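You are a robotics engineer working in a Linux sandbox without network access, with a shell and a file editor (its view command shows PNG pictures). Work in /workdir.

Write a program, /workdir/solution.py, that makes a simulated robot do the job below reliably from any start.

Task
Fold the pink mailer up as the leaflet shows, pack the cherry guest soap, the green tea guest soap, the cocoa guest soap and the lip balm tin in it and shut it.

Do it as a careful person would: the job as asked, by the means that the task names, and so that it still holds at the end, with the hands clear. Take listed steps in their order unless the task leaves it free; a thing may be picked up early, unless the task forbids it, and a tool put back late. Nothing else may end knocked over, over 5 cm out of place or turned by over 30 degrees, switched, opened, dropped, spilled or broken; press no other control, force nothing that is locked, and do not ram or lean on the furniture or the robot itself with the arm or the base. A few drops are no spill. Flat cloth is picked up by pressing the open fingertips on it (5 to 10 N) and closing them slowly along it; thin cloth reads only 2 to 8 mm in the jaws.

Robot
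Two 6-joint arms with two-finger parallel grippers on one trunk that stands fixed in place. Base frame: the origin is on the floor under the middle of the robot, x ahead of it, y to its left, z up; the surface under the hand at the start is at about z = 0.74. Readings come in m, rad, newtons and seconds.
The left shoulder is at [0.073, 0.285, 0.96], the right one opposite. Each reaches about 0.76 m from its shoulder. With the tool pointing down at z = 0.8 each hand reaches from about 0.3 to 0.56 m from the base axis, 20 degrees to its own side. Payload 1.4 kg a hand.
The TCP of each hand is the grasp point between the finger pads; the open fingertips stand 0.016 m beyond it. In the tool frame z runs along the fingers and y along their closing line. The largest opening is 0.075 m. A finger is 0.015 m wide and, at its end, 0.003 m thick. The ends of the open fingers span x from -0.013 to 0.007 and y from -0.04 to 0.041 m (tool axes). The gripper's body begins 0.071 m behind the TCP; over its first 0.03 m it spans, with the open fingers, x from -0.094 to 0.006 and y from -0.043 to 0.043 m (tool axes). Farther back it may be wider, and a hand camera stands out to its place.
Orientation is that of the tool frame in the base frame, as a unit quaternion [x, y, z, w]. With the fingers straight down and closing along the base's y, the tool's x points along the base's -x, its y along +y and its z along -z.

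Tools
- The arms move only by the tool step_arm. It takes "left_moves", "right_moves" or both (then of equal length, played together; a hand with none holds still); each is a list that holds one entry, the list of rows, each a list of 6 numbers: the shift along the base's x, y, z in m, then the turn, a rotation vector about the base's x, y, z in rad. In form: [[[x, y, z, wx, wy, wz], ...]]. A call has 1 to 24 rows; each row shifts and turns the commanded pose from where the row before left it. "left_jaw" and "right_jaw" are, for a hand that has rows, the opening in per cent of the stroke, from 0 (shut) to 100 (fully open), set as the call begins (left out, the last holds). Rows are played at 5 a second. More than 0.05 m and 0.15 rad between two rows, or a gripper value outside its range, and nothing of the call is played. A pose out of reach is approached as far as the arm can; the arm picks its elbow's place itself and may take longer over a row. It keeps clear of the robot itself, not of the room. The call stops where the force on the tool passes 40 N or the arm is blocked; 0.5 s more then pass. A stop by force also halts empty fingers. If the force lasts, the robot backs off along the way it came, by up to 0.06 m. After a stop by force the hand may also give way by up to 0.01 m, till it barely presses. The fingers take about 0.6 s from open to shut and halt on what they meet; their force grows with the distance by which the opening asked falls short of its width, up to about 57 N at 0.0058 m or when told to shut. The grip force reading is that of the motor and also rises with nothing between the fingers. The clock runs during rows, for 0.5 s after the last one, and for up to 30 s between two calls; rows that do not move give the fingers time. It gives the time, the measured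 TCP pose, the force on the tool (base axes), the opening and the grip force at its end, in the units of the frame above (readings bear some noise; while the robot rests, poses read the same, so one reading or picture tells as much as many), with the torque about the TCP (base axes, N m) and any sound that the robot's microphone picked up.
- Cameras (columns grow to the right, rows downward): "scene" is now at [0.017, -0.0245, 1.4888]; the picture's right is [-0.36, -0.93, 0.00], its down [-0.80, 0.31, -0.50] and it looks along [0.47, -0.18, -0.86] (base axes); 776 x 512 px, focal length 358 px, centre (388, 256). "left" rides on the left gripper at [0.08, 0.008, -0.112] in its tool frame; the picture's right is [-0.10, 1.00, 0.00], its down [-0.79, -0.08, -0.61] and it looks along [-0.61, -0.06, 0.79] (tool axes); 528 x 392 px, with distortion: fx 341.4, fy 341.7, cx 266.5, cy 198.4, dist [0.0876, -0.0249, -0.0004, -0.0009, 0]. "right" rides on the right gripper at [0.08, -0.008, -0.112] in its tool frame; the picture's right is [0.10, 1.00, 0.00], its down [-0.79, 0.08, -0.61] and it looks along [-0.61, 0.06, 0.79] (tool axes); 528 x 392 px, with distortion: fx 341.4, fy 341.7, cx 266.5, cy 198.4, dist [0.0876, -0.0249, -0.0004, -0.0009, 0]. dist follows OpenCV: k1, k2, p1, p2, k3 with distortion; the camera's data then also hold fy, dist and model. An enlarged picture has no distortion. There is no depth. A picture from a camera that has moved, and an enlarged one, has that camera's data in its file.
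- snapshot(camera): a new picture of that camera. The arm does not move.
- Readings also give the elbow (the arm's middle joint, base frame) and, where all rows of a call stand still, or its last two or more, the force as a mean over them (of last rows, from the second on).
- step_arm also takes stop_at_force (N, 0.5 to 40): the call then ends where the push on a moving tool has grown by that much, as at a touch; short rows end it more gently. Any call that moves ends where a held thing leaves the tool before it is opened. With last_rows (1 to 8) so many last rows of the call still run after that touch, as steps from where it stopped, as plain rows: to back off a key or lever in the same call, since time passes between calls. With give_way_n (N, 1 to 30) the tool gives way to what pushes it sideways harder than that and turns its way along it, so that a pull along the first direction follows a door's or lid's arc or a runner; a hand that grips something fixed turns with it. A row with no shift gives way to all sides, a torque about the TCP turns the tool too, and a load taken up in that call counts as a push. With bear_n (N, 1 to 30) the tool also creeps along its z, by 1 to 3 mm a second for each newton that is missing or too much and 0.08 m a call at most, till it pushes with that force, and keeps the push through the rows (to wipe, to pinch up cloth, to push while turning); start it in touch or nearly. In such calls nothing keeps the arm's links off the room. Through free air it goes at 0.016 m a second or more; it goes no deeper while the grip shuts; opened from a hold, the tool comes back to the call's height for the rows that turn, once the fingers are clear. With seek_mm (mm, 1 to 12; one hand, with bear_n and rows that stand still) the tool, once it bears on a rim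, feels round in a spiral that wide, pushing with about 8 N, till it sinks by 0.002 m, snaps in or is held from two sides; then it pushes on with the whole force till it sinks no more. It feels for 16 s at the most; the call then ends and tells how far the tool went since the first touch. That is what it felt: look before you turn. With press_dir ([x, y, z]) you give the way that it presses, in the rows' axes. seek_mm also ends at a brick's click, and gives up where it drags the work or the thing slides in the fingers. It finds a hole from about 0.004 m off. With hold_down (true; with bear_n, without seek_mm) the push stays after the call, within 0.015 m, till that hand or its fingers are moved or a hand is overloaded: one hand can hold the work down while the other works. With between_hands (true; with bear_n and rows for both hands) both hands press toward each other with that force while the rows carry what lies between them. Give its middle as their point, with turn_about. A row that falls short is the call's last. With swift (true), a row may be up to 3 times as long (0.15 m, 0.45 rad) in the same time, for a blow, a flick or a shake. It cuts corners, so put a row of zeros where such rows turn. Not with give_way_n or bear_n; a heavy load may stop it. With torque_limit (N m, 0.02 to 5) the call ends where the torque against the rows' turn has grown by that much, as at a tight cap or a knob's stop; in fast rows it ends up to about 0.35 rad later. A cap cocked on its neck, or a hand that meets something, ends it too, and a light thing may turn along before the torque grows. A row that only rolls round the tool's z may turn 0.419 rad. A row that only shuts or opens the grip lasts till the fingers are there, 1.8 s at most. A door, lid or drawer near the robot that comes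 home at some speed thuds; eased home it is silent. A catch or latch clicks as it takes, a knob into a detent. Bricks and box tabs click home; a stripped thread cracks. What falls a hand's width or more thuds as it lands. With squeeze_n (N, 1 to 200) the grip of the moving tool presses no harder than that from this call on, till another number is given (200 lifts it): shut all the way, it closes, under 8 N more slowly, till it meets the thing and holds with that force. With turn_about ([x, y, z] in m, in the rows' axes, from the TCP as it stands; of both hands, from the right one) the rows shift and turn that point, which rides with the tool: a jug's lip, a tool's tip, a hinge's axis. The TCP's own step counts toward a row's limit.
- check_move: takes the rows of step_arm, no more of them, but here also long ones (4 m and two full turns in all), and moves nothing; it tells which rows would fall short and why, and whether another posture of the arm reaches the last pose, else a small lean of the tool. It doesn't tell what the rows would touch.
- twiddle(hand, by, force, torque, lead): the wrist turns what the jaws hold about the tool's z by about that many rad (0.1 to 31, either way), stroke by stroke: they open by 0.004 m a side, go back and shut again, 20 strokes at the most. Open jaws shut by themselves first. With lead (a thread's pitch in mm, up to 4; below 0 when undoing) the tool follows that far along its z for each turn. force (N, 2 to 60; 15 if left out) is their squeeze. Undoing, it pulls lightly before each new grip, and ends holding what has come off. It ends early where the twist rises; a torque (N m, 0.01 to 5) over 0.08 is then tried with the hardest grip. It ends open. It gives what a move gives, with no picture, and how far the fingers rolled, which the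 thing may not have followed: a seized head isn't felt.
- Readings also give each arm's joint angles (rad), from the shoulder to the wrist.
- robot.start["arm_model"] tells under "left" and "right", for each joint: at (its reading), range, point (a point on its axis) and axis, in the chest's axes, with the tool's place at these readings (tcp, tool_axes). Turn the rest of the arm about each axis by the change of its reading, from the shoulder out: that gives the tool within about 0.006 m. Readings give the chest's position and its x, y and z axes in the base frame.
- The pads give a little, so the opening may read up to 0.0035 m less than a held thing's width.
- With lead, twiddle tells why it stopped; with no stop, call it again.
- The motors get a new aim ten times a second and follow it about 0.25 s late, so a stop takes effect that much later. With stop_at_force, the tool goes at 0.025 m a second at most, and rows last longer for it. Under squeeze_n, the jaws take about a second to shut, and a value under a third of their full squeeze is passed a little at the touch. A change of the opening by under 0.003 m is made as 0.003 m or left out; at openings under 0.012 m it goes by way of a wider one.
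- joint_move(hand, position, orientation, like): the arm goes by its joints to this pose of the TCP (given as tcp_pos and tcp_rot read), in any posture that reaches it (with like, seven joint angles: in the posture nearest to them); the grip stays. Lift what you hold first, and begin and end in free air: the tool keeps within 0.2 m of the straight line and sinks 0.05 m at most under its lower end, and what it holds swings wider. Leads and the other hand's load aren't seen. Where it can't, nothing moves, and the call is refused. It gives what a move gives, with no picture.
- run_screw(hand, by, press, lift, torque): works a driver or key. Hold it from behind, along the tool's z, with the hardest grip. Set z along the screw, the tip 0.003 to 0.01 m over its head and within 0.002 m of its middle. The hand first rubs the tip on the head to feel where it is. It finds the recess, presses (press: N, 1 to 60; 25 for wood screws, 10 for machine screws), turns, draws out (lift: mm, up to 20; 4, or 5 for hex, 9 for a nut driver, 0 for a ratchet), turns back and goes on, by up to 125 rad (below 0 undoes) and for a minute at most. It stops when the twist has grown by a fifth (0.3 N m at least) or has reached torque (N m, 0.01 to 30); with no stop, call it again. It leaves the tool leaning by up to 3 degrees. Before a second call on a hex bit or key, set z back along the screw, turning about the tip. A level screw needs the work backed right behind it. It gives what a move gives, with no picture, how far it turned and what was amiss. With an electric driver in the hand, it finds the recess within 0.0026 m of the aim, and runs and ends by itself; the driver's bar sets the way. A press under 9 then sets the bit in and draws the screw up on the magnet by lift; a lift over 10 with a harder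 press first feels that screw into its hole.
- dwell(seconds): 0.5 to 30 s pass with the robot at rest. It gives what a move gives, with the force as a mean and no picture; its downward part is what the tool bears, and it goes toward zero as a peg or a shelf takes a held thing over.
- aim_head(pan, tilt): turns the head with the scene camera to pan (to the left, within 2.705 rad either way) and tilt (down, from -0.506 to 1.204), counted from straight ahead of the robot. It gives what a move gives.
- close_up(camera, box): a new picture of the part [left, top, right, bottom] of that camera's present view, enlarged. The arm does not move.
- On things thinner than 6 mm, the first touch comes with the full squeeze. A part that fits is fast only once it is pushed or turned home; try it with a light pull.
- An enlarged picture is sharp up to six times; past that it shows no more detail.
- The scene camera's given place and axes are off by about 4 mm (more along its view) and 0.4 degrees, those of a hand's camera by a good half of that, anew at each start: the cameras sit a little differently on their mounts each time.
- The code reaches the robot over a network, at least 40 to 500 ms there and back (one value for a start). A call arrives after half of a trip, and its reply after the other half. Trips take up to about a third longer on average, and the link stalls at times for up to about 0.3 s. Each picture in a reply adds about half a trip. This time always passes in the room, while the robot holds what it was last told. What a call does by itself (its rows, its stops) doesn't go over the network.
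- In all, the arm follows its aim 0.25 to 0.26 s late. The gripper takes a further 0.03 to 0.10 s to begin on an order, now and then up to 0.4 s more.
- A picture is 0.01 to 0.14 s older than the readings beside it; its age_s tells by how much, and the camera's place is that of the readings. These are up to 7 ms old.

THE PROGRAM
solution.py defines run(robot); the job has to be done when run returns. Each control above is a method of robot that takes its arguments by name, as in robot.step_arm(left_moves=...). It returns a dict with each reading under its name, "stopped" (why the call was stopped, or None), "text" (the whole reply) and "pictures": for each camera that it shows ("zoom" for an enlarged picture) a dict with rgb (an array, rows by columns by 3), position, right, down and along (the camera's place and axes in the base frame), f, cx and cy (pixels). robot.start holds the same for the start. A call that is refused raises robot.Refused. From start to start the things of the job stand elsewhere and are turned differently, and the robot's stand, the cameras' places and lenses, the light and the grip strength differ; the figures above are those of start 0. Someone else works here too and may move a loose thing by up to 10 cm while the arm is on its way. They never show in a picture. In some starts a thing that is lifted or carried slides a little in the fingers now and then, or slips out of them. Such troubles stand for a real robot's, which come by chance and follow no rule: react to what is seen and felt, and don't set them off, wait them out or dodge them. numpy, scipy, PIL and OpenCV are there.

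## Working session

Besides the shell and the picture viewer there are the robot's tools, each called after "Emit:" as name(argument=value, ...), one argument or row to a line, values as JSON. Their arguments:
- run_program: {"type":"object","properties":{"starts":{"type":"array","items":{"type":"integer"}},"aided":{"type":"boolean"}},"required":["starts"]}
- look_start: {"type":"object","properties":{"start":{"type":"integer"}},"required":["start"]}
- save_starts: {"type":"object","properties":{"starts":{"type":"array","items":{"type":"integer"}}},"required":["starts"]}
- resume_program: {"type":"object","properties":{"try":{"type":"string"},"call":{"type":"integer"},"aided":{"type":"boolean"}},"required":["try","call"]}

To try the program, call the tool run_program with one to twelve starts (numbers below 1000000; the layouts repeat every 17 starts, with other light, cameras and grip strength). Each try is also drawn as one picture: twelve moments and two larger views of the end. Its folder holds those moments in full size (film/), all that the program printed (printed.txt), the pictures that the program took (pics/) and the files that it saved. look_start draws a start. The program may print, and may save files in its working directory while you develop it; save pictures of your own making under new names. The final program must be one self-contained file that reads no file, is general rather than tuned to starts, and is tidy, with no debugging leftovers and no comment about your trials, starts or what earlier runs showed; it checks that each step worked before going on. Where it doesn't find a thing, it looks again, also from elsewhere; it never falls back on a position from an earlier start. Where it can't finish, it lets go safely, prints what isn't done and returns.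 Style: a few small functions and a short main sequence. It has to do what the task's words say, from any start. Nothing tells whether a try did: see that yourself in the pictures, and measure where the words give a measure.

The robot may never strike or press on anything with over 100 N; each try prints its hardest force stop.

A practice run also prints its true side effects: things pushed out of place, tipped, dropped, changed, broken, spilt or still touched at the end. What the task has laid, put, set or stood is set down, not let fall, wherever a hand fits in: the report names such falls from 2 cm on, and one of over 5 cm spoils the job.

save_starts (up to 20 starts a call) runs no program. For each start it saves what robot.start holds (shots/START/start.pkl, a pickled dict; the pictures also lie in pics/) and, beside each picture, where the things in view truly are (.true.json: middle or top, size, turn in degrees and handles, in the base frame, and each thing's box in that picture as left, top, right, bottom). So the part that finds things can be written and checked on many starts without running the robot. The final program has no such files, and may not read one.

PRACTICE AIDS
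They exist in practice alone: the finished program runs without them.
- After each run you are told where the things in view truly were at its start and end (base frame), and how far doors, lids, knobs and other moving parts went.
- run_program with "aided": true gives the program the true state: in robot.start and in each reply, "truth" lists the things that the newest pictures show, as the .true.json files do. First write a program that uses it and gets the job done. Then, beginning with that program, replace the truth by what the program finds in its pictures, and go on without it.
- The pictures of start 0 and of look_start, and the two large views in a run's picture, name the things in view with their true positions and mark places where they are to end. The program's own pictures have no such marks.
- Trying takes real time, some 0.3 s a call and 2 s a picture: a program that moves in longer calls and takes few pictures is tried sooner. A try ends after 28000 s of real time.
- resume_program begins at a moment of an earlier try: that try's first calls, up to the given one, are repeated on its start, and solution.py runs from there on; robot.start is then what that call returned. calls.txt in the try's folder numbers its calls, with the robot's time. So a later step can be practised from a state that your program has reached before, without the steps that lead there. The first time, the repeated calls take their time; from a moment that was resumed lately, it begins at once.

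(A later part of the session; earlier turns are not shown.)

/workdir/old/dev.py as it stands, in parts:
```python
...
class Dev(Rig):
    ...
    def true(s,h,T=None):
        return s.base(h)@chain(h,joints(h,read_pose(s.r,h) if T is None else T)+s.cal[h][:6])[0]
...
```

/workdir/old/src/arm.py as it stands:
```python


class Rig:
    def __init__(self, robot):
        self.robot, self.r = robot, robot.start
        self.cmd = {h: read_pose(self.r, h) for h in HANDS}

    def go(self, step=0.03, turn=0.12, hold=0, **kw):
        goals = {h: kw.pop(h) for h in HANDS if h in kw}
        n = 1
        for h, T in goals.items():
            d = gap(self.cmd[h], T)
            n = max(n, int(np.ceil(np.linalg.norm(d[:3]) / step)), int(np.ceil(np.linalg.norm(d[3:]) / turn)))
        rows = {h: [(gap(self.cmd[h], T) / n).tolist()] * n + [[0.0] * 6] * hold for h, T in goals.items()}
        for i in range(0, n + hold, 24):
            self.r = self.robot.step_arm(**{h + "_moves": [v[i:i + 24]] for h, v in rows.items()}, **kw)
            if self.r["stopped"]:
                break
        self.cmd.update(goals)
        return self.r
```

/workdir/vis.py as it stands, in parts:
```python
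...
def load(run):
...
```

```bash
cd /workdir && sed -n 226,270p dev.py; for r in 044 046 049; do echo "--- $r"; cat runs/${r}_start14/solution.py; done
```

```text
    H=o.leaning(hq,[*(.4*Rad*(W@d)[:2]),-N]); F=-d*(Rad+.4*Fz)-Fz*Z
    g.play({h:[lean(E-Z,R,F,A)],o.hand:[H]},step=8,turn=.06); T=inv(g.M)@arm.tip(); z0=apply(T,A); P=apply(T,B)
    st=lambda:f"{g.angles.get(pan,0):.1f}/{g.angles.get('front' if pan=='back' else pan.replace('outer','inner'),0):.1f}"
    up=lift*Z
    way=[lean(P+up,R,F*[1,1,-.5],B)] if lift else []
    way+=[lean(P+up,ori(psi,gam*.7,lam0),F,B),lean(P+up,ori(psi2,gam,lam),F,B)]
    g.go(h,*way,turn=turn); b1=st(); p1=apply(inv(g.M)@arm.tip(),B)
    g.go(h,lean(E-d*6,ori(psi2,gam,lam+8),-d*3.5-Z,B),step=8); b2=st(); p2=apply(inv(g.M)@arm.tip(),B)
    g.go(h,k.q(E+d*15+6*Z,ori(psi2,gam,lam-10),B))
    r=st()
    g.go(h,k.q(E-d*12+25*Z,ori(0,0,15),B)); g.go(h,lean(E-d*12+Z,ori(0,0,15),[0,0,-4],B),step=8); g.go(h,k.q(E+25*Z,ori(0,0,15),B))
    g.log=log; print(f'R{Rad} psi{psi} gam{gam} lam0={lam0} sg{sg} lift{lift} turn{turn}: butt',z0,'cam',b1,p1,'up',b2,p2,'rest',r,'flat',st(),file=log,flush=True)

def enter(k,hq,N,Rad=5.5,psi=8,gam=28,lam0=9,lam=34,sg=1,lam2=40):
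    g,h,E,d=k.g,k.h,k.E*[1,1,0],k.d; arm=g.arms[h]; o=g.arms[OTHER[h]]; A,B=(k.L,k.S)[::sg]; W=g.M[:3,:3]
    ori=lambda p,ga,l:k.ori(sg*p,sg*ga,l)
    lean=lambda p,R,F,pt:arm.leaning(k.q(p,R,pt),W@np.array(F,float),pt)
    R=ori(psi,0,lam0)
    g.travel(h,k.q(E+d*12+25*Z,R,A),jaw=75); g.go(h,k.q(E+d*12+8*Z,R,A)+(arm.aim-arm.q)*.5)
    g.go(h,lean(E+d*9-Z,R,[0,0,-3],A),step=5,turn=.03)
    H=o.leaning(hq,[*(.4*Rad*(W@d)[:2]),-N]); F=-d*(Rad+.8)-2*Z
    g.play({h:[lean(E-Z,R,F,A)],o.hand:[H]},step=8,turn=.06,tag='butt'); P=apply(inv(g.M)@arm.tip(),B)
    g.go(h,lean(P,ori(psi,gam*.7,lam0),F,B),lean(P,ori(-3,gam,lam),F,B),lean(P,ori(0,gam,lam2),F*.8,B),turn=.11,tag='cam')
def swung(p,b,f): return apply(about([64,0,1.5],rot(Y,b))@frames(np.eye(4),{'front':f})['front'],p)
def park(g,h,**kw): g.travel(h,joints(h,pose([330,330*SIDE[h],920],tool(0))),**kw)
def leave(g,h,up=30,**kw):
    a=g.arms[h]; g.go(h,a.q,a.solve(pose(up*Z)@a.tip()),tag='leave',**kw)

def part(g,name,st): st=long(st); return frames(st.get('floor',g.M),{**g.angles,**st})[NM.get(name,name)]
def carry(g,h,name,G,states,F=(0,0,0),T=(0,0,0),pt=(0,0,0)):
    a=g.arms[h]; W=g.M[:3,:3]
    return [a.leaning(a.solve(part(g,name,st)@G),W@np.array(F,float),pt,W@np.array(T,float)) for st in states]
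def tipped(M,b,at=-64): return M@about([at,0,0],rot(Y,b))
def rolled(M,b,at): return M@about([0,at,0],rot(X,b))
def grip(p,ang,flip):
    "hand pose in the flat drawing: pointing along azimuth ang in the card's plane"
    z=rot(Z,ang)@X; y=Z*flip; return pose([*p,1.5],np.c_[np.cross(y,z),y,z])

GOOD=np.array([14,25,12,10,30.])
def worry(m): 
    x=np.maximum(1-m/GOOD,0); return (x*x*8+x*2).sum(-1)+np.maximum(1-m/(2.5*GOOD),0).sum(-1)*.3
FING=np.array([(x,y*s_,z) for z,xs,y in ((0,(-6,6),3),(-10,(-14,6),4),(-20,(-23,6),5.5),(-30,(-31,6),7),(-42,(-41,6),11)) for x in xs for s_ in (1,-1)],float)
def key(g,panel,P,st,also=(),cost=None,back=0,Rs=ANY_WAY,face=-1):
    "the closed fingers under a panel"
    T=part(g,panel,st); W=g.M[:3,:3]; R=W@Rs; Rl=T[:3,:3].T@R; pts=np.array([*P,0])+FING@Rl.transpose(0,2,1)
--- 044
exec(open('/workdir/dev.py').read())
def run(robot):
    g=Dev(robot,14); h='left'; o='right'; arm=g.arms[h]; N=17
    k=Walk(g,h,(-127,50),(-1,0),tool(-90),w=75); E=k.E; W=g.M[:3,:3]
    def at(b,f,D,gam,lam,w): 
        pt=np.array([0,np.sign(k.L[1])*w/2,-D]); return k.q(swung(E,b,f),k.ori(0,gam,lam),pt),pt
    keys=[(k.q(E,k.ori(7,0,9),k.L),k.w,{}),(k.q(E,k.ori(0,30,38),k.L),k.w,{}),(k.q(E+[42,0,18],k.ori(7,0,1),k.L),k.w,{}),(at(45,8,30,0,35,30)[0],30,{}),(at(30,8,30,0,35,75)[0],75,{})]
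    P,H=g.holder(o,[(u,v,abs(v-E[1])/40) for u in (95,) for v in (0,10,20,30,40,50)],keys,N=N)
    hq=g.hold(o,P,H,N=N)
    enter(k,hq,N); g.frozen=1
    def sw(b,f,D,gam,lam,w,R,**kw):
        q,pt=at(b,f,D,gam,lam,w); F=rot(Y,b)@[R,0,1.3]; return arm.leaning(q,W@F,pt)
    g.go(h,sw(8,3,8,25,40,75,3),sw(16,5,12,15,40,75,3),step=15,tag='b16')
    g.go(h,sw(30,8,25,0,40,75,2),step=20,tag='b30')
    g.look((-60,30,80),120)
    g.go(h,sw(42,8,32,0,38,25,1),jaw=25,step=20,tag='b42')
    g.go(h,sw(42,8,32,0,40,3,0),jaw=0,rest=2,tag='grip')
    g.look((0,0,80),190)
--- 046
exec(open('/workdir/dev.py').read())
def run(robot):
    g=Dev(robot,14,('044_start14',9)); h='left'; o='right'; arm=g.arms[h]; g.M=pose([412,-109,740],rot(Z,-19)); g.frozen=1
    k=Walk(g,h,(-127,54),(-1,0),tool(-90),w=75); E=k.E; W=g.M[:3,:3]
    def at(b,f,D,gam,lam,w): 
        pt=np.array([0,np.sign(k.L[1])*w/2,-D]); return k.q(swung(E,b,f),k.ori(0,gam,lam),pt),pt
    def sw(b,f,D,gam,lam,w,R,**kw):
        q,pt=at(b,f,D,gam,lam,w); F=rot(Y,b)@[R,0,1.3]; return arm.leaning(q,W@F,pt)
    g.go(h,sw(8,3,8,25,40,75,3),sw(16,5,12,25,40,75,3),sw(30,8,25,25,40,75,2),step=20,tag='b30')
    g.go(h,sw(44,8,38,25,38,25,1),jaw=25,step=20,tag='b42')
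    g.go(h,sw(44,8,38,25,38,3,0),jaw=0,rest=2,tag='grip')
    G=inv(part(g,'F',{'floor':g.M@about([64,0,1.5],rot(Y,g.angles['back']))}))@arm.tip(); print(G,file=g.log)
    leave(g,o,60); park(g,o)
    g.M=pose([400,-105,740],rot(Z,-19))
    g.go(h,*carry(g,h,'F',G,[{'floor':g.M@about([64,0,1.5],rot(Y,b)),'F':f} for b,f in ((25,35),(8,60))],F=[0,0,-1],T=[0,200,0]),*carry(g,h,'F',G,[{'F':f} for f in (80,95,108)],F=[0,0,-4],T=[0,250,0]),tag='fold')
    g.look((0,0,60),190)
    g.go(h,*carry(g,h,'F',G,[{'F':85}],F=[0,0,-1]),tag='relax')
    g.frozen=0; g.truth(g.reply); g.note()
    G=inv(part(g,'F',{}))@arm.tip(); print(G,file=g.log)
    pickle.dump(G,open('/workdir/G.pkl','wb'))
--- 049
exec(open('/workdir/dev.py').read())
def run(robot):
    g=Dev(robot,14,('046_start14',12)); h='left'; o='right'; arm=g.arms[h]; M0=g.M=pose([412,-109,740],rot(Z,-19)); g.frozen=1
    up=lambda b,f:{'floor':g.M@about([64,0,1.5],rot(Y,b)),'F':f,'B':b}
    G=inv(part(g,'F',up(g.angles['back'],g.angles['front'])))@arm.tip(); pt=apply(inv(G),[-64,40,1.5])
    def sw(b,f,P,Mf=0): 
        H=(250-Mf+P*128*cs(b))/(128*sn(b)); q=carry(g,h,'F',G,[up(b,f)],F=[H,0,-P],pt=pt,T=[0,Mf,0])[0]
        print(b,g.room(h,q,3,long(up(b,f)),['front']),file=g.log); return q
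    g.go(h,*carry(g,h,'F',G,[up(35,8)],F=[0,0,-1]),tag='b35')
    leave(g,o,25)
    g.M=M0@pose([-110,0,0])
    g.go(h,*carry(g,h,'F',G,[up(35,8)],F=[-1,0,-2]),tag='shift')
    plan=((50,12,4,100),(70,5,5,50),(90,-8,6,-80),(108,-20,6,-200))
    keys=[(carry(g,h,'F',G,[up(b,f)])[0],3,up(b,f)) for b,f,_,_ in plan]+[(sw(*plan[-1]),3,up(112,-20))]
    g.angles.update(back=35,lid=0); M=g.M
    P,H=g.holder(o,[(u,v,abs(v)/100+u/200) for u in (170,190,210) for v in (-80,-50,-20)],keys,N=14)
    st=up(35,8); solids=g.solids; g.solids=lambda a={},skip=():solids({**long(st),**a},skip)
    hq=g.hold(o,P,H,N=14); g.solids=solids
    for p in plan: g.go(h,sw(*p),tag=f'b{p[0]}')
    g.look((60,0,90),190)
    g.go(h,*carry(g,h,'F',G,[up(82,0)],F=[0,0,-2]),tag='b80')
    a=g.arms[o]; T=a.tip(); g.go(o,a.q,a.solve(pose(g.M[:3,:3]@[0,-40,30])@T),a.solve(pose(g.M[:3,:3]@[-20,-150,90])@T),tag='leave')
    st=up(82,0); g.solids=lambda a={},skip=():solids({**long(st),**a},skip); park(g,o); g.solids=solids
    way=[]
    for b,f,u in ((62,0,-90),(44,10,-50),(25,35,-20),(8,60,-10)):
        g.M=M0@pose([u,0,0]); way+=carry(g,h,'F',G,[up(b,f)],F=[0,0,-1],T=[0,150,0])
    g.go(h,*way,*carry(g,h,'F',G,[{'F':f} for f in (80,95,108)],F=[0,0,-4],T=[0,250,0]),tag='fold')
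    g.go(h,*carry(g,h,'F',G,[{'F':88}],F=[0,0,-2]),tag='relax')
    g.frozen=0; g.truth(g.reply); g.look((0,0,90),190)
    G=inv(part(g,'F',{}))@arm.tip(); print(G,file=g.log)
    pickle.dump(G,open('/workdir/G.pkl','wb'))
```

```bash
cd /workdir && for r in 101 102 106 116 118; do echo "--- $r"; cat runs/${r}_start14/solution.py; echo; cat runs/${r}_start14/log.txt | cut -c1-230; done
```

```text
--- 101
exec(open('/workdir/dev.py').read())
def run(robot):
    g=Dev(robot,14,('100_start14',173)); h='left'; o='right'; arm=g.arms[o]; s=SIDE[o]; sync(g)
    g.snap(); sync(g)
    up={'floor':g.M@about([0,-s*103,0],rot(X,s*13))}
    G=choose_grip(g,h,'F',[grip((-100,v),a,f) for v in (30,45) for a in (-40,-30,-20,-10,0,10,20) for f in (1,-1)],[{},up],other=False,cost=0)
    take(g,h,'F',G); G=held(g,h); F=g.angles['front']
    g.go(h,*carry(g,h,'F',G,[{'F':F}],F=[0,0,-10]),tag='press')
    for end,sg in (('front',-1),('back',1)):
        n=f'{o} {end} ear'; e0=g.angles[n]
        ks=[key(g,n,(sg*(64+hh),s*(99.8+r)),{n:e},back=bk) for e,hh,r,bk in ((e0,28,44,10),(e0,28,44,0),(85,28,42,0),(115,30,40,0),(140,32,38,0))]
        qs,c=sweep(g,o,ks,other=True)
        g.travel(o,arm.solve(arm.tip(qs[0])@pose([0,0,-35])),jaw=0); g.go(o,qs[0])
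        g.go(o,*[arm.leaning(q,k['n']*2) for q,k in zip(qs[2:],ks[2:])],step=20,tag=end)
        g.go(o,*qs[-2:1:-1],arm.solve(pose([0,0,45])@arm.tip(qs[2])@pose([0,0,-25])),tag='off')
    g.look((0,-100,50),150)
    c=o[0]
    g.go(h,*carry(g,h,'F',G,[up],F=[0,0,-3],T=[s*100,0,0]),tag='roll')
    n=c+'i'; al=(c+'o',c+'t'); cost=lambda R:abs(R[:,0,1])*1.5
    ks=[key(g,n,(-20,s*v),{**flap(o,a,3)},al,cost) for a,v in ((17,210),(25,212),(35,212),(55,208),(75,205))]
    qs,_=sweep(g,o,ks,other=True,skip=(c+'fe',c+'be'))
    g.angles['floor']=up['floor']; g.travel(o,arm.solve(arm.tip(qs[0])@pose([0,0,-45])),jaw=0); del g.angles['floor']; g.go(o,qs[0])
    g.go(h,*carry(g,h,'F',G,[{}],F=[0,0,-12]),step=15,tag='down')
    for q,k in zip(qs[1:],ks[1:]):
        g.play({h:carry(g,h,'F',G,[{'F':F}],F=-k['n']@g.M[:3,:3]*[1,1,0]*1.5+[0,0,-12]),o:[arm.leaning(q,k['n']*1.5)]},step=15,tag='up')
    g.look((0,-100,50),150)

174 snap   M([0.415, -0.097, 0.741], -110.0, 0)
   grip left F [-100.   30.] ang -40 flip 1 cost 0.0 [ 38.5 146.   48.1  25.2  99. ]
175  l[-65.   62.1  83.8] P[ 0.5 -1.2 -1.8] w40.0/0 
176  l[-64.4  30.1  45.5] P[ 0.7 -1.3 -2.8] w40.0/0 
177 grip l[-65.7  30.4  44. ] P[ 0.8 -1.3 -2.6] w2.5/59  M([0.417, -0.097, 0.742], -110.0, 0)
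178 press l[-67.4  31.4  41.7] P[-0.   0.1 -9.3] w2.5/59  M([0.416, -0.097, 0.742], -110.0, 0)
   sweep right cost 1.4 0.5s 
       lean 40 to 80 x142 [ 29.1  80.4  41.   25.8 166.8] 
       lean 40 to 80 x142 [ 30.5  88.1  41.4  17.5 159.4] 
       lean 40 to 80 x142 [ 32.9 102.2  42.   18.1 138.1] 
       lean 40 to 80 x142 [ 32.9 107.6  43.9  14.2 118.1] 
       lean 40 to 80 x142 [ 31.4 104.8  45.3  14.4 106.2]
179  r[ -44.4 -160.3   57.8] P[-0.1 -2.   2.4] 
180  r[ -40.4 -138.6   32.8] P[ 0.5  2.2 -1.8] 
181 front r[-38.5 -75.2  35.6] P[-0.5  3.7 -2.4] rfe=144.6
182 off r[ -31.6 -124.5   90. ] P[-1.  -5.9  5. ] rfe=72.7
   sweep right cost 1.9 0.5s 
       lean 60 to 60 x158 [ 28.2  71.   39.3  26.4 200.6] 
       lean 60 to 60 x158 [ 26.8  68.3  39.2  17.5 190.7] 
       lean 60 to 60 x158 [ 24.7  66.6  39.1  18.1 165.8] 
       lean 60 to 60 x158 [ 26.4  78.3  41.1  10.6 148. ] 
       lean 60 to 60 x150 [ 29.   83.   42.1  11.1 133.4]
183  r[  27.8 -166.3   48.6] P[ 0.7 -0.9  1.9] 
184  r[  36.2 -141.7   30.8] P[ 1.9  2.9 -0.9] 
185 back r[ 36.9 -73.4  37.7] P[1.1 0.9 0.3] rbe=139.7 ro=13.6 B=90.2
186 off r[  14.2 -126.6   84.5] P[-1.7 -3.5  2. ] rbe=80.3
187 look  
188 roll l[-64.9  41.2  56.5] P[-0.4  0.9  0.4] w2.5/59 F=86.9 M([0.418, -0.095, 0.76], -110.0, 10)
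   sweep right cost 5.9 0.3s 
       lean 50 to 80 x167 [ 34.3  22.7  34.6   6.  254.2] 
       lean 50 to 80 x167 [ 34.3  28.3  56.3   9.6 247.9] 
       lean 50 to 80 x176 [ 34.6  27.2  77.4  10.9 237.9] 
       lean 50 to 80 x176 [ 35.8  51.  103.5  11.2 211.6] 
       lean 50 to 80 x176 [ 36.7  68.1 116.1  18.8 180. ]
189  r[ -22.9 -242.7   50.3] P[-1.3 -3.1  2. ] ri=-1 rt=-1.3 ro=7.1 M([0.417, -0.095, 0.76], -110.0, 10)
190  r[ -18.9 -210.7   23.5] P[-0.2 -0.1 -0.1] 
191 down l[-69.6  31.4  41.6] P[  0.1   0.2 -12.6] w2.5/60 ri=3.4 rt=3.8 lo=89.5 ro=18.4 rbe=72.8 M([0.415, -0.097, 0.742], -110.0, 0)
192 up l[-68.8  30.8  42.1] P[  0.7  -1.5 -14.2] w2.5/59 r[ -20.  -203.8   39.5] P[-1.2 -1.8  2.8] ri=8.6 rt=9.5 ro=19.6
193 up l[-69.7  30.8  42.1] P[  0.7  -1.6 -14. ] w2.5/59 r[ -18.7 -194.5   60.2] P[-0.8  0.1  1.3] ri=12.4 F=85.7 rt=13.9 ro=24.3 rfe=74.1 rbe=74 M([0.415, -0.097, 0.741], -110.0, 0)
194 up l[-70.2  30.7  41.8] P[  0.6  -1.6 -13.5] w2.5/59 r[ -18.6 -165.7   85.4] P[-0.2  2.6  0.1] ri=13.2 F=85.2 rt=45.9 ro=27.9 rfe=75.4 rbe=74.8
195 up l[-69.7  30.6  41.8] P[  0.5  -1.8 -13.5] w2.5/58 r[ -20.4 -128.1  100.8] P[-0.1  1.9 -1.6] ri=5.5 F=85.9 rt=44.3 rfe=84.6 ro=55.6 M([0.415, -0.097, 0.742], -110.0, 0)
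196 look  
--- 102
exec(open('/workdir/dev.py').read())
def run(robot):
    g=Dev(robot,14,('101_start14',196)); h='left'; o='right'; arm=g.arms[o]; s=SIDE[o]; sync(g); G=held(g,h); F=g.angles['front']
    P=lambda *k,**kw:rollq(g,o,*k,**kw)
    def S(): T=inv(g.M)@arm.tip(); print('        ',[g.seen.get(o+' '+k) for k in ('outer','top','inner')],'palm',apply(T,[6,0,-87]),'pitch',np.degrees(np.arccos(-T[2,2])).round(1),file=g.log)
    H=lambda f=0,N=11:carry(g,h,'F',G,[{'F':F}],F=[0,s*f,-N])
    g.go(o,*glide(g,o,P(10,150,90,0,40,20,0)),tag='turn'); S()
    g.go(o,P(10,135,55,0,40,15,0)); g.go(o,P(10,106,52,0,40,15,0,(-3,0)),step=12,tag='wall'); S()
    g.go(o,P(10,112,100,0,45,10,0,(-1,0)),step=15); S()
    g.go(o,P(10,112,102,0,45,5,75),jaw=75); S(); g.look((0,-60,70),170)
    for v,z,f in ((92,103,(-3,-1)),(73,90,(-2,-3)),(62,80,(-1,-4)),(54,65,(0,-3)),(54,50,(0,-2))):
        g.play({o:[P(20,v,z,0,48,0,75,f)],h:H(-f[0])},step=10); S()
    g.look((0,-60,70),170)
    for v,z,w in ((60,38,66),(64,31,56),(70,26,44),(77,23,33),(77,23,33)):
        g.go(o,P(24,v,z,0,50,0,w,chk=False)+(arm.aim-arm.q),jaw=w,step=8); S()
    sync(g)
    g.go(o,P(22,95,21,0,50,0,10,chk=False)+(arm.aim-arm.q)*.5,jaw=12,step=6,rest=3,tag='near'); S()
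    g.go(o,arm.q,jaw=0,rest=4,tag='shut'); S()
    T0=arm.tip()
    for Fp,Ft in ((14,4),(24,9),(34,14),(44,20),(54,27),(64,35)):
        q=arm.solve(about(T0[:3,3],rot(g.M[:3,1],-3))@T0)
        g.go(o,arm.leaning(q,[0,0,-Fp],[6,0,-87])+arm.leaning(q,[0,0,Ft])-q,step=4,turn=.03,rest=1,tag=f'N{Fp}'); S()
        if g.angles[o+' top']>87: break
    g.go(o,arm.q); g.go(o,jaw=30,rest=3,tag='open')
    g.go(o,arm.solve(pose([0,0,70])@arm.tip()),tag='up'); g.snap()

     10 150 90 2nd [  10. -150.   90.] [ 21.3  45.  112.   46.6 147.4]
197 turn r[   9.  -152.3   87.7] P[ 3.3  2.5 -5. ] ri=3 rt=35.2 ro=48.5 rfe=83.4 rbe=83.8 M([0.415, -0.097, 0.742], -110.0, 0)
         [48.5, 35.2, 3.0] palm [ -50.4 -173.4  147.9] pitch 42.9
     10 135 55 2nd [  10. -135.   55.] [ 22.7  48.7  78.2  24.9 124.3]
198  r[  10.3 -148.5   56. ] P[ 4.5  4.8 -8.8] ri=4.5 rt=51.7 ro=46 M([0.415, -0.097, 0.741], -110.0, 0)
     10 106 52 2nd [  10. -106.   52.] [26.9 58.9 75.2 24.3 96. ]
199 wall r[ 22.2 -96.2  72. ] P[  7.1   8.3 -14.7] rt=43.4 ri=1.5 F=86.8 ro=87.4 rbe=89.3 rfe=89.3 M([0.421, -0.091, 0.741], -107.0, 0)
         [87.4, 43.4, 1.5] palm [ -42.1 -114.2  128.1] pitch 46.3
     10 112 100 2nd [  10. -112.  100.] [ 29.5  57.5 116.9  42.8  96.1]
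200  r[   7.7 -109.2   97. ] P[-1.7 -0.7  3.7] rt=31.8 ro=72.7 rfe=87.6 rbe=87.6 M([0.42, -0.091, 0.742], -107.0, 0)
         [72.7, 31.8, 1.5] palm [ -57.2 -120.1  154.2] pitch 45.3
     10 112 102 2nd [  10.  -186.7   95.5] [ 26.5  45.9 116.1  40.6 107.9]
201  r[  11.8 -144.   100.6] P[ 3.2  0.7 -4.9] w75.0/0 rt=33.4 ro=73.7
         [73.7, 33.4, 1.8] palm [ -54.  -149.1  157.7] pitch 45.2
202 look  ro=73.2
     20 92 103 2nd [  20. -167.  103.] [ 32.1  60.5 112.2  32.2  84. ]
203  r[  14.3 -120.4  102.5] P[0.1 0.5 1.1] w74.8/0 l[-67.   33.7  42.5] P[  0.4  -4.2 -11.7] w2.5/58 ri=2.7 rt=37.4 ro=83.5 rfe=88.8
         [83.5, 37.4, 2.7] palm [ -53.4 -124.9  157.3] pitch 47.1
     20 73 90 2nd [  20. -148.   90.] [34.4 65.7 99.2 32.1 65.6]
204  r[  13.  -108.1   85.8] P[ 0.1  0.4 -0.8] w74.8/0 l[-66.9  34.   42.2] P[  0.2  -3.1 -11.4] w2.5/59 rt=52.2 ri=6.2 ro=90.4 rfe=90 rbe=90 M([0.42, -0.091, 0.741], -107.0, 0)
         [90.4, 52.2, 6.2] palm [ -54.1 -110.1  141.4] pitch 46.5
     20 62 80 2nd [  20. -137.   80.] [35.7 69.6 89.2 32.  57.4]
205  r[  13.3 -104.3   74.4] P[-1.5 -0.2 -0. ] w75.0/0 l[-66.8  34.4  41.8] P[  0.2  -2.1 -11.3] w2.5/59 rt=71.9 ri=9.6
         [90.4, 71.9, 9.6] palm [ -54.  -104.5  129.8] pitch 46.6
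     20 54 65 2nd [  20. -129.   65.] [36.3 72.5 74.2 31.9 55.5]
206  r[ 15.  -94.5  62.3] P[ 0.5 -0.5 -2.2] w75.0/0 l[-67.1  35.3  41.5] P[  0.2  -1.2 -11.3] w2.5/59 rt=94.3 ro=86.7 rfe=89.2 rbe=89.2
         [86.7, 94.3, 9.6] palm [-52.6 -94.5 117.3] pitch 46.9
     20 54 50 2nd [  20. -129.   50.] [35.5 72.5 59.2 30.6 62.5]
207  r[ 21.5 -84.5  56. ] P[ 1.5 -0.7 -3.9] w75.0/0 l[-67.1  35.3  41.5] P[  0.2  -1.2 -11.3] w2.5/59 rt=93.5 ri=14.7 ro=86
         [86.0, 93.5, 14.7] palm [-47.7 -86.2 109.1] pitch 48.5
208 look  
209  r[ 27.  -86.1  40.7] P[ 0.3 -1.6 -2.1] w66.1/1 rt=89.6 ri=37.5 ro=87.2
         [87.2, 89.6, 37.5] palm [-43.8 -87.4  91.6] pitch 50.4
210  r[ 25.2 -91.2  31.5] P[-0.1 -1.8 -2. ] w56.3/1 ro=88.7 ri=44.6 rt=98 M([0.42, -0.092, 0.741], -108.0, 0)
         [88.7, 98.0, 44.6] palm [-45.6 -91.5  82.5] pitch 50.3
211  r[ 23.7 -92.1  28.1] P[ 1.3 -1.5 -4.1] w44.4/1 ri=52.9 M([0.419, -0.092, 0.741], -108.0, 0)
         [88.8, 98.1, 52.9] palm [-47.  -92.3  79.2] pitch 50.2
212  r[ 21.6 -93.1  21.3] P[ 3.6 -1.1 -7. ] w33.4/1 ri=62.8 M([0.418, -0.093, 0.741], -109.0, 0)
         [89.1, 98.1, 62.8] palm [-48.7 -92.8  73. ] pitch 49.7
213  r[ 21.8 -93.2  20.9] P[ 3.7 -1.4 -7.2] w33.6/1  M([0.418, -0.093, 0.742], -109.0, 0)
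         [89.1, 98.1, 62.8] palm [-48.5 -93.7  72.5] pitch 49.8
214 near r[ 19.4 -99.9  21.2] P[ 4.  -0.4 -6. ] w13.3/10 ri=104.3 ro=90.1 rbe=89.7 rt=70.2 rfe=89.7 M([0.419, -0.093, 0.741], -109.0, 0)
         [90.1, 70.2, 104.3] palm [-50.8 -99.5  72.8] pitch 49.7
215 shut r[ 18.5 -99.8  21.5] P[ 1.4  0.2 -2.2] w8.5/36 ri=111.2 rt=68.8
         [90.0, 68.8, 111.2] palm [-51.9 -99.4  73. ] pitch 49.9
216 N14 r[  17.3 -100.6   23.6] P[ 2.7  0.  -5.5] w8.5/35 F=88.3 M([0.419, -0.093, 0.744], -109.0, 2)
         [90.2, 69.0, 111.0] palm [-55.3 -99.7  71.9] pitch 52.5
217 N24 r[  17.2 -101.1   24. ] P[ 3.8 -0.4 -8.1] w8.5/36 F=88.7
         [90.3, 69.1, 110.9] palm [ -55.8 -100.1   71.7] pitch 52.9
218 N34 r[  17.6 -102.2   24.3] P[ 4.  -0.8 -9. ] w8.5/35 ri=110.7 rt=69.3 M([0.419, -0.093, 0.744], -109.0, 3)
         [90.3, 69.3, 110.7] palm [ -55.6 -100.9   71.7] pitch 53.2
219 N44 r[  17.9 -103.    24.8] P[  4.8  -1.2 -10.1] w8.7/35 ri=110 rt=70 M([0.419, -0.093, 0.745], -109.0, 3)
         [90.3, 70.0, 110.0] palm [ -55.7 -101.2   71.6] pitch 53.6
220 N54 r[  18.1 -103.2   25.3] P[  5.8  -1.6 -10.2] w8.7/36 ri=108.8 rt=71.3 F=89.3
         [90.4, 71.3, 108.8] palm [ -55.8 -101.3   71.5] pitch 54.0
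221 N64 r[  18.2 -103.4   25.9] P[  7.7  -1.8 -11. ] w8.9/36 ri=105.7 rt=74.5 M([0.419, -0.093, 0.746], -109.0, 4)
         [90.4, 74.5, 105.7] palm [ -56.3 -101.    71.2] pitch 54.8
222  r[ 17.5 -99.8  26.6] P[ 1.4 -0.3 -1.5] w8.9/36 ri=105.3 rt=74.9 F=89.7
223 open r[ 18.1 -99.6  27.2] P[ 0.9 -0.3 -0.9] w29.8/0 ri=102.4 rt=76.7 M([0.419, -0.093, 0.745], -109.0, 3)
224 up r[  16.5 -102.    89.5] P[-2.4 -0.4  2.4] w29.8/0 
225 snap  
--- 106
exec(open('/workdir/dev.py').read())
def run(robot):
    g=Dev(robot,14,('103_start14',211)); h='left'; o='right'; arm=g.arms[o]; s=SIDE[o]; sync(g); G=held(g,h); F=g.angles['front']
    P=lambda *k,**kw:rollq(g,o,*k,chk=False,**kw)
    def S(): T=inv(g.M)@arm.tip(); print('        ',[g.seen.get(o+' '+k) for k in ('outer','top','inner')],'palm',apply(T,[6,0,-87]),'pitch',np.degrees(np.arccos(-T[2,2])).round(1),g.reply[o+'_force'],file=g.log)
    g.go(o,P(42,91,23,0,50,0,18)+(arm.aim-arm.q)*.5,jaw=18,step=6,rest=1,tag='near'); S()
    for n in (7,9,12,15,9):
        g.go(o,jaw=18,rest=3); g.go(o,arm.q,jaw=0,rest=8,squeeze_n=n,tag=f'S{n}'); S()
    T0=arm.tip()
    for Fp,Ft in ((15,3),(25,6),(35,10),(45,15)):
        q=arm.solve(about(T0[:3,3],rot(g.M[:3,1],-2))@T0)
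        g.go(o,arm.leaning(q,[0,0,-Fp],[6,0,-87])+arm.leaning(q,[0,0,Ft])-q,step=4,turn=.03,rest=1,tag=f'N{Fp}'); S()
        if g.angles[o+' top']>87: break
    g.go(o,arm.q); g.go(o,jaw=30,rest=3,tag='open',squeeze_n=200)
    g.go(o,arm.solve(pose([0,0,70])@arm.tip()),tag='up'); g.snap(); sync(g)
    drop(g,h); park(g,o); park(g,h); g.look((0,0,90),200)

212 near r[ 43.  -96.6  22.8] P[ 1.3 -0.5 -3.1] w19.6/11 ri=86.4 ro=89.8 rt=80.7 M([0.419, -0.092, 0.741], -108.0, 0)
         [89.8, 80.7, 86.4] palm [-27.8 -96.6  73.6] pitch 50.4 [0.7, -0.2, 2.8]
213  r[ 43.2 -97.   22.9] P[ 1.1 -0.5 -2.7] w19.6/11 
214 S7 r[ 42.6 -95.6  23.1] P[ 1.   0.  -1.5] w19.3/10 ri=87.2 rt=80.2 M([0.419, -0.092, 0.742], -108.0, 0)
         [89.7, 80.2, 87.2] palm [-28.4 -95.9  73.7] pitch 50.6 [1.1, -0.3, -0.2]
215  r[ 42.6 -95.6  23.1] P[ 1.   0.  -1.5] w19.3/9 
216 S9 r[ 42.4 -95.1  23. ] P[ 0.  -0.1  0.3] w19.2/9 ri=87.9 rt=79.8
         [89.7, 79.8, 87.9] palm [-28.5 -95.5  73.9] pitch 50.4 [-0.6, -1.5, 0.1]
217  r[ 42.3 -95.2  23. ] P[ 0.1 -0.1  0.2] w19.2/9 
218 S12 r[ 42.3 -95.3  23. ] P[-0.1 -0.   0.1] w19.1/8 ri=88.4
         [89.7, 79.4, 88.4] palm [-28.5 -95.6  73.9] pitch 50.4 [-0.6, -1.6, -1.0]
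219  r[ 42.3 -95.3  23. ] P[-0.1 -0.   0.1] w19.1/8 
220 S15 r[ 42.4 -95.4  23.2] P[ 0.3  0.1 -0.8] w18.0/12 rbe=89.9 ri=92.3 ro=90.3 rt=76.4 rfe=89.9
         [90.3, 76.4, 92.3] palm [-28.6 -95.6  73.9] pitch 50.5 [-0.6, -1.5, -0.5]
221  r[ 42.4 -98.3  23.1] P[ 0.2  0.5 -0.7] w18.0/0 ri=109.3 rt=69.5 M([0.42, -0.091, 0.742], -108.0, 0)
222 S9 r[ 42.  -99.2  22.5] P[ 0.8  0.4 -0.8] w9.2/8 rt=70.5
         [90.0, 70.5, 109.6] palm [-28.9 -97.8  73.4] pitch 50.4 [-0.3, -2.1, -0.2]
223 N15 r[  41.4 -100.7   21.6] P[-0.2 -0.6 -3.9] w9.5/8 ro=89.8 ri=100.1 rt=80.2 [heard: click, click]
         [89.8, 80.2, 100.1] palm [-30.6 -98.9  70.6] pitch 51.8 [1.1, -0.7, 9.2]
224 N25 r[  41.3 -101.4   21.2] P[ 0.4 -1.1 -7.8] w9.5/8 ri=97.4 rt=82.9 F=87.3
         [89.8, 82.9, 97.4] palm [-31.  -99.4  69.9] pitch 52.1 [0.8, 0.0, 17.9]
225 N35 r[  41.1 -102.7   20.2] P[  0.6  -1.5 -10.1] w9.5/8 ri=93 rt=87.4 M([0.42, -0.091, 0.741], -108.0, 0)
         [89.9, 87.4, 93.0] palm [ -31.4 -100.2   68.6] pitch 52.3 [0.4, -0.9, 20.1]
226  r[  43.3 -101.    22.4] P[-0.4 -0.1  0.2] w9.5/8  M([0.42, -0.091, 0.742], -108.0, 0)
227 open r[  43.9 -101.    22.8] P[-0.9 -0.2  0.6] w30.4/0 ri=92 F=87.8 rfe=89.5 M([0.419, -0.091, 0.742], -108.0, 0)
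228 up r[  43.7 -100.4   87.9] P[-0.6 -0.1  0.7] w30.4/0 F=88.2 M([0.419, -0.092, 0.742], -108.0, 1)
229 snap  
230  l[-66.4  30.9  44.1] P[ 0.3 -0.5 -1.4] w2.5/59 
231  l[-66.5  30.7  44.1] P[ 0.2 -0.3 -1.2] w29.5/0 F=88.7 M([0.419, -0.091, 0.741], -108.0, 0)
232 let go l[-70.5  64.8  76.8] P[-0.5  1.5  3.6] w29.5/0 
233  r[  -8.8 -258.9  175.9] P[0.1 0.5 3.7] w30.4/0 lbe=89.6 B=89.1
234  l[-214.6  370.3  175.1] P[-0.3  0.2  2.5] w29.5/0 
235 look  
--- 116
exec(open('/workdir/dev.py').read())
def run(robot):
    g=Dev(robot,14,('109_start14',282)); sync(g)
    drop(g,'left'); g.snap(); sync(g)
    hold_tuck(g,'left'); sync(g); wing(g,'right'); drop(g,'left',45,50); park(g,'left'); g.snap(); sync(g)
    sts=[{'T':t,'LID':l} for t,l in ((8,0),(35,2),(60,3),(85,3))]
    G=hold_tuck(g,'right',sts); sync(g); wing(g,'left'); park(g,'left'); o='right'; arm=g.arms[o]; sync(g)
    pt=apply(inv(G),[251,0,1.5])
    for st in sts[1:]: g.go(o,*carry(g,o,'T',G,[st],F=[1.5,0,-6],T=[0,-130,0],pt=pt),tag='tuck',rest=12*(st is sts[-1]))
    g.go(o,*carry(g,o,'T',G,[{'T':50,'LID':1}]),tag='back'); drop(g,o,30,45); g.snap(); sync(g); g.look((0,0,130),200)

283  l[-67.   36.2  47.1] P[-0.1 -0.   0.2] w2.4/59  M([0.398, -0.044, 0.742], -91.0, 0)
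284  l[-67.   36.2  47.1] P[-0.1 -0.1  0. ] w30.4/0  M([0.398, -0.043, 0.741], -91.0, 0)
285 let go l[-71.6  54.2  89.8] P[-0.5  0.7  3.2] w30.4/0 
286 snap  
   grip left T [283.   0.] ang -130 flip -1 cost 0.0 [ 43.1 256.6 223.8  29.3  99. ]
287  l[ 62.9  34.5 253.1] P[-0.2 -0.5  0.2] w45.4/0 
288  l[ 66.6   0.7 229.2] P[ 0.8 -1.8 -2.2] w45.4/0 
289 grip l[ 65.5   0.2 228.5] P[ 1.1 -1.9 -2.4] w1.9/60 T=7.2 LID=0.1 M([0.403, -0.043, 0.741], -91.0, 0)
290 strut l[ 63.5   1.1 225.7] P[  1.1  -2.1 -11. ] w1.9/59 LID=0.8 M([0.403, -0.043, 0.742], -91.0, 0)
   sweep right cost 1.9 0.4s 
       lean 50 to 80 x95 [ 33.3 240.6  98.8  15.1 168.2] 
       lean 50 to 80 x95 [ 33.5 236.7  98.8  12.9 165.5] 
       lean 50 to 80 x95 [ 33.2 224.3  98.9  18.  156.5] 
       lean 50 to 80 x116 [ 34.7 218.7 101.7  26.  137.7] 
       lean 50 to 80 x133 [ 35.8 219.2 108.9  26.1 108.8] 
       lean 50 to 80 x133 [ 36.7 224.5 108.8  10.7  89.1]
291  r[  82.2 -165.1  143.9] P[ 0.8  1.3 -0.2] T=6.8 M([0.403, -0.043, 0.741], -91.0, 0)
293 wing r[ 39.3 -62.2 130. ] P[ 2.4  2.5 -0.6] rw=145.5 T=5.7 B=89.8 F=89.2 M([0.403, -0.043, 0.742], -91.0, 0)
294 off r[  18.3 -144.7  146. ] P[-1.1 -2.4  2. ] rw=84 M([0.403, -0.043, 0.741], -91.0, 0)
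295  l[ 56.5   0.3 228.6] P[ 0.3 -0.3 -0.9] w1.9/59 
296  l[ 55.6   0.7 228.2] P[ 0.3 -0.4 -0.7] w44.5/0 T=1.1
297 let go l[ 50.3  34.9 252.1] P[-0.5  1.7  3.2] w44.5/0 
298  l[-77.1 366.9 176.9] P[-0.5  0.5 -1.7] w44.5/0 
299 snap  
   grip right T [283.   0.] ang 160 flip 1 cost 4.2 [  5.8  49.  148.3  50.2  99. ]
301  r[ 53.4 -15.9 264. ] P[-0.1 -0.3  0.5] w45.1/0 
302  r[ 60.7   0.8 229.4] P[ 0.8  0.7 -3.3] w45.1/0 
303 grip r[ 59.8   0.8 226.9] P[ 0.5  0.4 -2. ] w1.9/59 T=6.6 LID=1.5 M([0.405, -0.043, 0.741], -91.0, 0)
304 strut r[ 59.7  -0.5 225.5] P[ 0.1  0.2 -9.7] w1.9/59  M([0.405, -0.043, 0.742], -91.0, 0)
   sweep left cost 1.9 0.3s 
       lean 70 to -60 x-145 [ 37.8 192.   99.7  15.5 158.2] 
       lean 70 to -60 x-145 [ 38.  182.6  99.5  14.8 156.4] 
       lean 70 to -60 x-145 [ 38.8 153.1  98.7  20.9 151.2] 
       lean 70 to -60 x-145 [ 36.5 134.3  98.3  27.1 134.6] 
       lean 70 to -60 x-145 [ 32.9 132.4  98.2  32.1 106.5] 
       lean 70 to -60 x-145 [ 31.3 145.3  98.6  16.9  87.3]
305  l[ 72.6 165.  143.5] P[-0.1 -0.1  1.3] 
307 wing l[ 38.   61.3 129.2] P[ 1.8 -1.4  0.3] lw=146.4 T=7.5
308 off l[  5.4 146.  138.8] P[-2.8  3.9 -0.6] lw=84.6
309  l[-83.6 367.6 173.9] P[0.1 0.6 0.4] 
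310 tuck r[ 46.5  -0.7 218.1] P[ 2.9  0.9 -7.6] w1.9/59 T=38.6 M([0.403, -0.041, 0.744], -93.0, 3)
311 tuck r[ 33.7  -1.1 205.2] P[ 1.9  1.  -6.3] w1.9/59 T=65.2 LID=1 M([0.401, -0.04, 0.744], -93.0, 3)
312 tuck r[ 28.1  -1.1 190.1] P[ 1.   0.5 -5.6] w1.9/59 T=90 LID=0.2 M([0.403, -0.04, 0.743], -92.0, 2)
313 back r[ 39.8   6.  212.5] P[-1.3 -1.  -1. ] w1.9/59 T=53.7 LID=-0.6 B=89.3 M([0.407, -0.034, 0.742], -90.0, 0)
314  r[ 39.7   6.5 212.7] P[ 0.  -0.1 -0.1] w1.9/60  M([0.407, -0.034, 0.741], -90.0, 0)
315  r[ 40.6   5.5 212.9] P[-0.5 -0.   0.3] w30.0/0 T=49.5
316 let go r[ 10.9  -9.  240.2] P[-3.3 -1.4  2.2] w30.0/0 
317 snap  
318 look  
--- 118
exec(open('/workdir/dev.py').read())
def run(robot):
    g=Dev(robot,14,('116_start14',318)); sync(g); o='right'; az=-90; arm=g.arms[o]
    way=[(0,52,22,40,10,0),(0,90,20,38,8,2),(5,120,20,38,0,2),(14,145,20,36,0,3),(22,163,22,34,0,4),(35,163,33,34,0,5),(48,160,42,34,0,4),(58,140,38,32,0,3),(66,125,30,26,0,3),(75,112,20,22,0,3)]
    for i,(L,t,p,b,gp,F) in enumerate(way):
        q,w,m=vq(g,o,L,t,p,az,b,0,gp,[-F*.3*(L>5),0,-F]); print('     ',round(w),m,file=g.log)
        if i==0: w=42; g.travel(o,arm.solve(arm.tip(q)@pose([0,0,-22])),jaw=w)
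        g.go(o,q,jaw=w,tag=f'L{L} t{t}',step=12,rest=1)
        if i in (4,6,9): g.look((0,0,110),170)
    s=SIDE[o]; R=ori(s,az,8,0); pt=R.T@np.array([cs(8),0,sn(8)])*30
    g.go(o,g.q(o,np.array([-30,0,95])-R@pt,R),jaw=60,tag='open',step=12)
    for z,F in ((80,3),(66,6),(66,14)): g.go(o,arm.leaning(g.q(o,np.array([-36,0,z])-R@pt,R),[0,0,-F],pt),tag=f'press{F}',step=10,rest=1)
    g.look((0,0,70),150); g.go(o,rest=15); leave(g,o,70); g.look((0,0,70),150)

      45 [ 16.  269.9 243.1  93.3 206.9]
319  r[ 47.2  -3.3 246.2] P[-1.5  0.2  1.9] w42.0/0  M([0.407, -0.034, 0.741], -90.0, 0)
320 L0 t52 r[ 53.9   0.2 232.3] P[ 0.8 -0.1 -2.3] w42.0/0 T=50.1
      50 [ 19.3 261.5 219.4  76.7 209.6]
321 L0 t90 r[ 48.9   1.1 206.8] P[ 1.2 -0.1 -5.1] w49.9/0 T=69.6 LID=5.4 B=89.8
      39 [ 26.  246.6 196.9  58.6 211.2]
322 L5 t120 r[ 40.8   0.9 179.2] P[ 0.5 -0.  -3.7] w38.9/0 T=110 LID=7.1
      26 [ 30.5 235.9 181.2  40.2 211.7]
323 L14 t145 r[ 33.4   1.9 171.1] P[ 1.3  0.  -8.7] w26.0/0 T=122.5 LID=11.3 B=90.2
      13 [ 35.6 222.2 174.3  31.  208.2]
324 L22 t163 r[ 18.4   0.7 161.6] P[  2.6  -0.  -10.4] w13.5/3 T=142.4 LID=21.6 B=90.8
325 look  
      13 [ 53.4 181.9 157.9  27.8 200. ]
326 L35 t163 r[ -8.3  -0.9 128.5] P[ 2.5 -0.3 -6.7] w13.7/5 T=154.7 LID=44.2 lw=87.8 rw=87.8 B=91.2 M([0.409, -0.035, 0.741], -89.0, 0)
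      15 [ 59.2 147.8 137.1  23.5 196.3]
327 L48 t160 r[-17.7  -2.2 110.1] P[ 1.   0.1 -3. ] w13.8/5 LID=57.5 lw=88.2 rw=88.2 M([0.413, -0.035, 0.741], -88.0, 0)
328 look  
      25 [ 61.9 134.7 121.7  31.2 194.7]
329 L58 t140 r[-22.2  -0.8 106. ] P[-1.7  0.  -2.3] w25.3/4 T=133.7 M([0.413, -0.035, 0.741], -89.0, 0)
      29 [ 58.  134.3 115.2  38.  193. ]
330 L66 t125 r[-33.4  -1.6  96.9] P[-1.3  0.1 -3. ] w27.6/4 T=124.5 LID=63.6 M([0.409, -0.036, 0.741], -89.0, 0)
      39 [ 49.4 143.5 104.2  28.1 193.9]
331 L75 t112 r[-42.3  -1.9  80. ] P[-0.5 -0.1 -2.7] w40.0/0 T=101.1 LID=74.2 lw=88.7 rw=88.7
332 look  
333 open r[-55.1   1.   93.9] P[-0.9  0.1 -0.8] w60.0/0 T=103.1 LID=67.5 M([0.408, -0.035, 0.741], -89.0, 0)
334 press3 r[-60.    1.8  80.7] P[-0.7  0.  -4.9] w60.0/0 T=100.4 LID=75.6
335 press6 r[-63.4   1.5  61.5] P[-0.9 -0.1 -6. ] w60.0/1 T=92.1 LID=87.5
336 press14 r[-65.    0.9  55.2] P[ -2.2  -0.1 -12.3] w60.1/1 T=88.8 LID=90.9
337 look  
338  r[-65.1   0.9  55.2] P[ -2.2  -0.1 -12.3] w60.1/1 
339 leave r[-66.4  -3.2 116.1] P[-0.8  0.7  4.4] w59.8/0 
340 look  
```

View /workdir/start0/pics/000_scene.png

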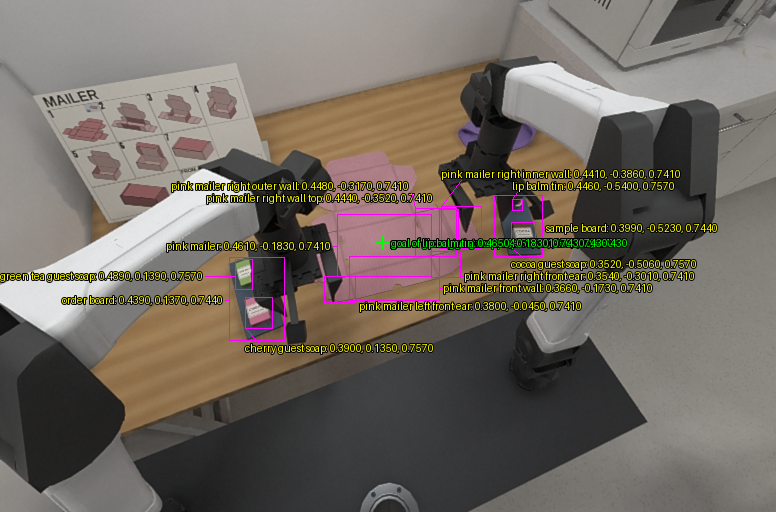

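```bash
cd /workdir && cat topview.py | head -40; python3 - <<'E'
import json
j=json.load(open('/workdir/shots/0/pics/000_scene.true.json'))
j=j if isinstance(j,list) else j.get('things',j)
for t in j: print({k:v for k,v in t.items() if k!='box'})
E
ls shots; ls pics | head -50
```

```text
import pickle,sys,cv2,numpy as np
def top(n,res=3.0):
    st=pickle.load(open(f'/workdir/shots/{n}/start.pkl','rb')); c=st['pictures']['scene']
    xs=np.arange(1000,50,-res); ys=np.arange(600,-700,-res)
    P=np.stack([*np.meshgrid(xs,ys,indexing='ij'),np.full((len(xs),len(ys)),740.)],-1)-np.array(c['position'])*1e3
    q=P@np.array([c['right'],c['down'],c['along']]).T
    uv=(q[...,:2]/np.maximum(q[...,2:],1)*c['f']+[c['cx'],c['cy']]).astype(np.float32)
    im=cv2.remap(np.ascontiguousarray(c['rgb'][...,::-1]),uv[...,0],uv[...,1],cv2.INTER_LINEAR)
    for x in (190,400,600,800): cv2.line(im,(0,int((1000-x)/res)),(12,int((1000-x)/res)),(0,255,255),1)
    cv2.line(im,(0,int(810/res)),(im.shape[1],int(810/res)),(0,255,255),1)
    cv2.putText(im,str(n),(15,25),0,.8,(0,255,0),2)
    return im
ns=list(map(int,sys.argv[1:])); ims=[top(n) for n in ns]
while len(ims)%4: ims.append(ims[0]*0)
cv2.imwrite('pics/m.png',np.vstack([np.hstack(ims[i:i+4]) for i in range(0,len(ims),4)]))
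{'name': 'pink mailer', 'centre': [0.461, -0.183, 0.741], 'size': [0.206, 0.128, 0.003], 'yaw': -96.0, 'tilt': 0, 'foot_top_z': [0.74, 0.743]}
{'name': 'cherry guest soap', 'centre': [0.39, 0.135, 0.757], 'size': [0.042, 0.062, 0.018], 'yaw': -88.0, 'tilt': 0, 'foot_top_z': [0.748, 0.766]}
{'name': 'pink mailer inside', 'top': [0.465, -0.183, 0.743], 'size': [0.162, 0.101], 'yaw': -96.0}
{'name': 'green tea guest soap', 'centre': [0.489, 0.139, 0.757], 'size': [0.042, 0.062, 0.018], 'yaw': -88.0, 'tilt': 0, 'foot_top_z': [0.748, 0.766]}
{'name': 'cocoa guest soap', 'centre': [0.352, -0.506, 0.757], 'size': [0.042, 0.062, 0.018], 'yaw': -110.0, 'tilt': 0, 'foot_top_z': [0.748, 0.766]}
{'name': 'lip balm tin', 'centre': [0.446, -0.54, 0.757], 'size': [0.038, 0.038, 0.018], 'yaw': -110.0, 'tilt': 0, 'foot_top_z': [0.748, 0.766]}
{'name': 'pink mailer right front ear', 'centre': [0.354, -0.301, 0.741], 'handles': [[0.356, -0.325, 0.741]], 'moves': 'turns', 'axis': [-1.0, 0.1, 0.0], 'pivot': [0.355, -0.273, 0.741], 'now': -0.0, 'shut_open': [90.0, 0.0]}
{'name': 'pink mailer left front ear', 'centre': [0.38, -0.045, 0.741], 'handles': [[0.386, -0.023, 0.741]], 'moves': 'turns', 'axis': [1.0, -0.1, 0.0], 'pivot': [0.375, -0.074, 0.741], 'now': -0.0, 'shut_open': [90.0, 0.0]}
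{'name': 'pink mailer right wall top', 'centre': [0.444, -0.352, 0.741], 'moves': 'turns', 'axis': [-1.0, 0.1, 0.0], 'pivot': [0.445, -0.348, 0.741], 'now': 0.0, 'shut_open': [90.0, 0.0]}
{'name': 'pink mailer right outer wall', 'centre': [0.448, -0.317, 0.741], 'moves': 'turns', 'axis': [-1.0, 0.1, 0.0], 'pivot': [0.451, -0.285, 0.741], 'now': 0.0, 'shut_open': [90.0, 0.0]}
{'name': 'pink mailer right inner wall', 'centre': [0.441, -0.386, 0.741], 'handles': [[0.438, -0.409, 0.741]], 'moves': 'turns', 'axis': [-1.0, 0.1, 0.0], 'pivot': [0.444, -0.355, 0.741], 'now': 0.0, 'shut_open': [90.0, 0.0]}
{'name': 'pink mailer front wall', 'centre': [0.366, -0.173, 0.741], 'moves': 'turns', 'axis': [0.1, 1.0, 0.0], 'pivot': [0.397, -0.176, 0.741], 'now': 0.0, 'shut_open': [90.0, 0.0]}
{'name': 'order board', 'centre': [0.439, 0.137, 0.744], 'size': [0.08, 0.2, 0.008], 'yaw': -88.0, 'tilt': 0, 'foot_top_z': [0.74, 0.748]}
{'name': 'pink mailer left wall top', 'centre': [0.478, -0.014, 0.741], 'moves': 'turns', 'axis': [1.0, -0.1, 0.0], 'pivot': [0.477, -0.017, 0.741], 'now': 0.0, 'shut_open': [90.0, 0.0]}
{'name': 'pink mailer left inner wall', 'centre': [0.481, 0.021, 0.741], 'handles': [[0.483, 0.044, 0.741]], 'moves': 'turns', 'axis': [1.0, -0.1, 0.0], 'pivot': [0.478, -0.01, 0.741], 'now': 0.0, 'shut_open': [90.0, 0.0]}
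{'name': 'sample board', 'centre': [0.399, -0.523, 0.744], 'size': [0.08, 0.2, 0.008], 'yaw': -110.0, 'tilt': 0, 'foot_top_z': [0.74, 0.748]}
0
1
10
11
12
13
14
15
16
2
3
4
5
6
7
8
9
all0.png
all1.png
all2.png
m.png
m2.png
rect.png
```

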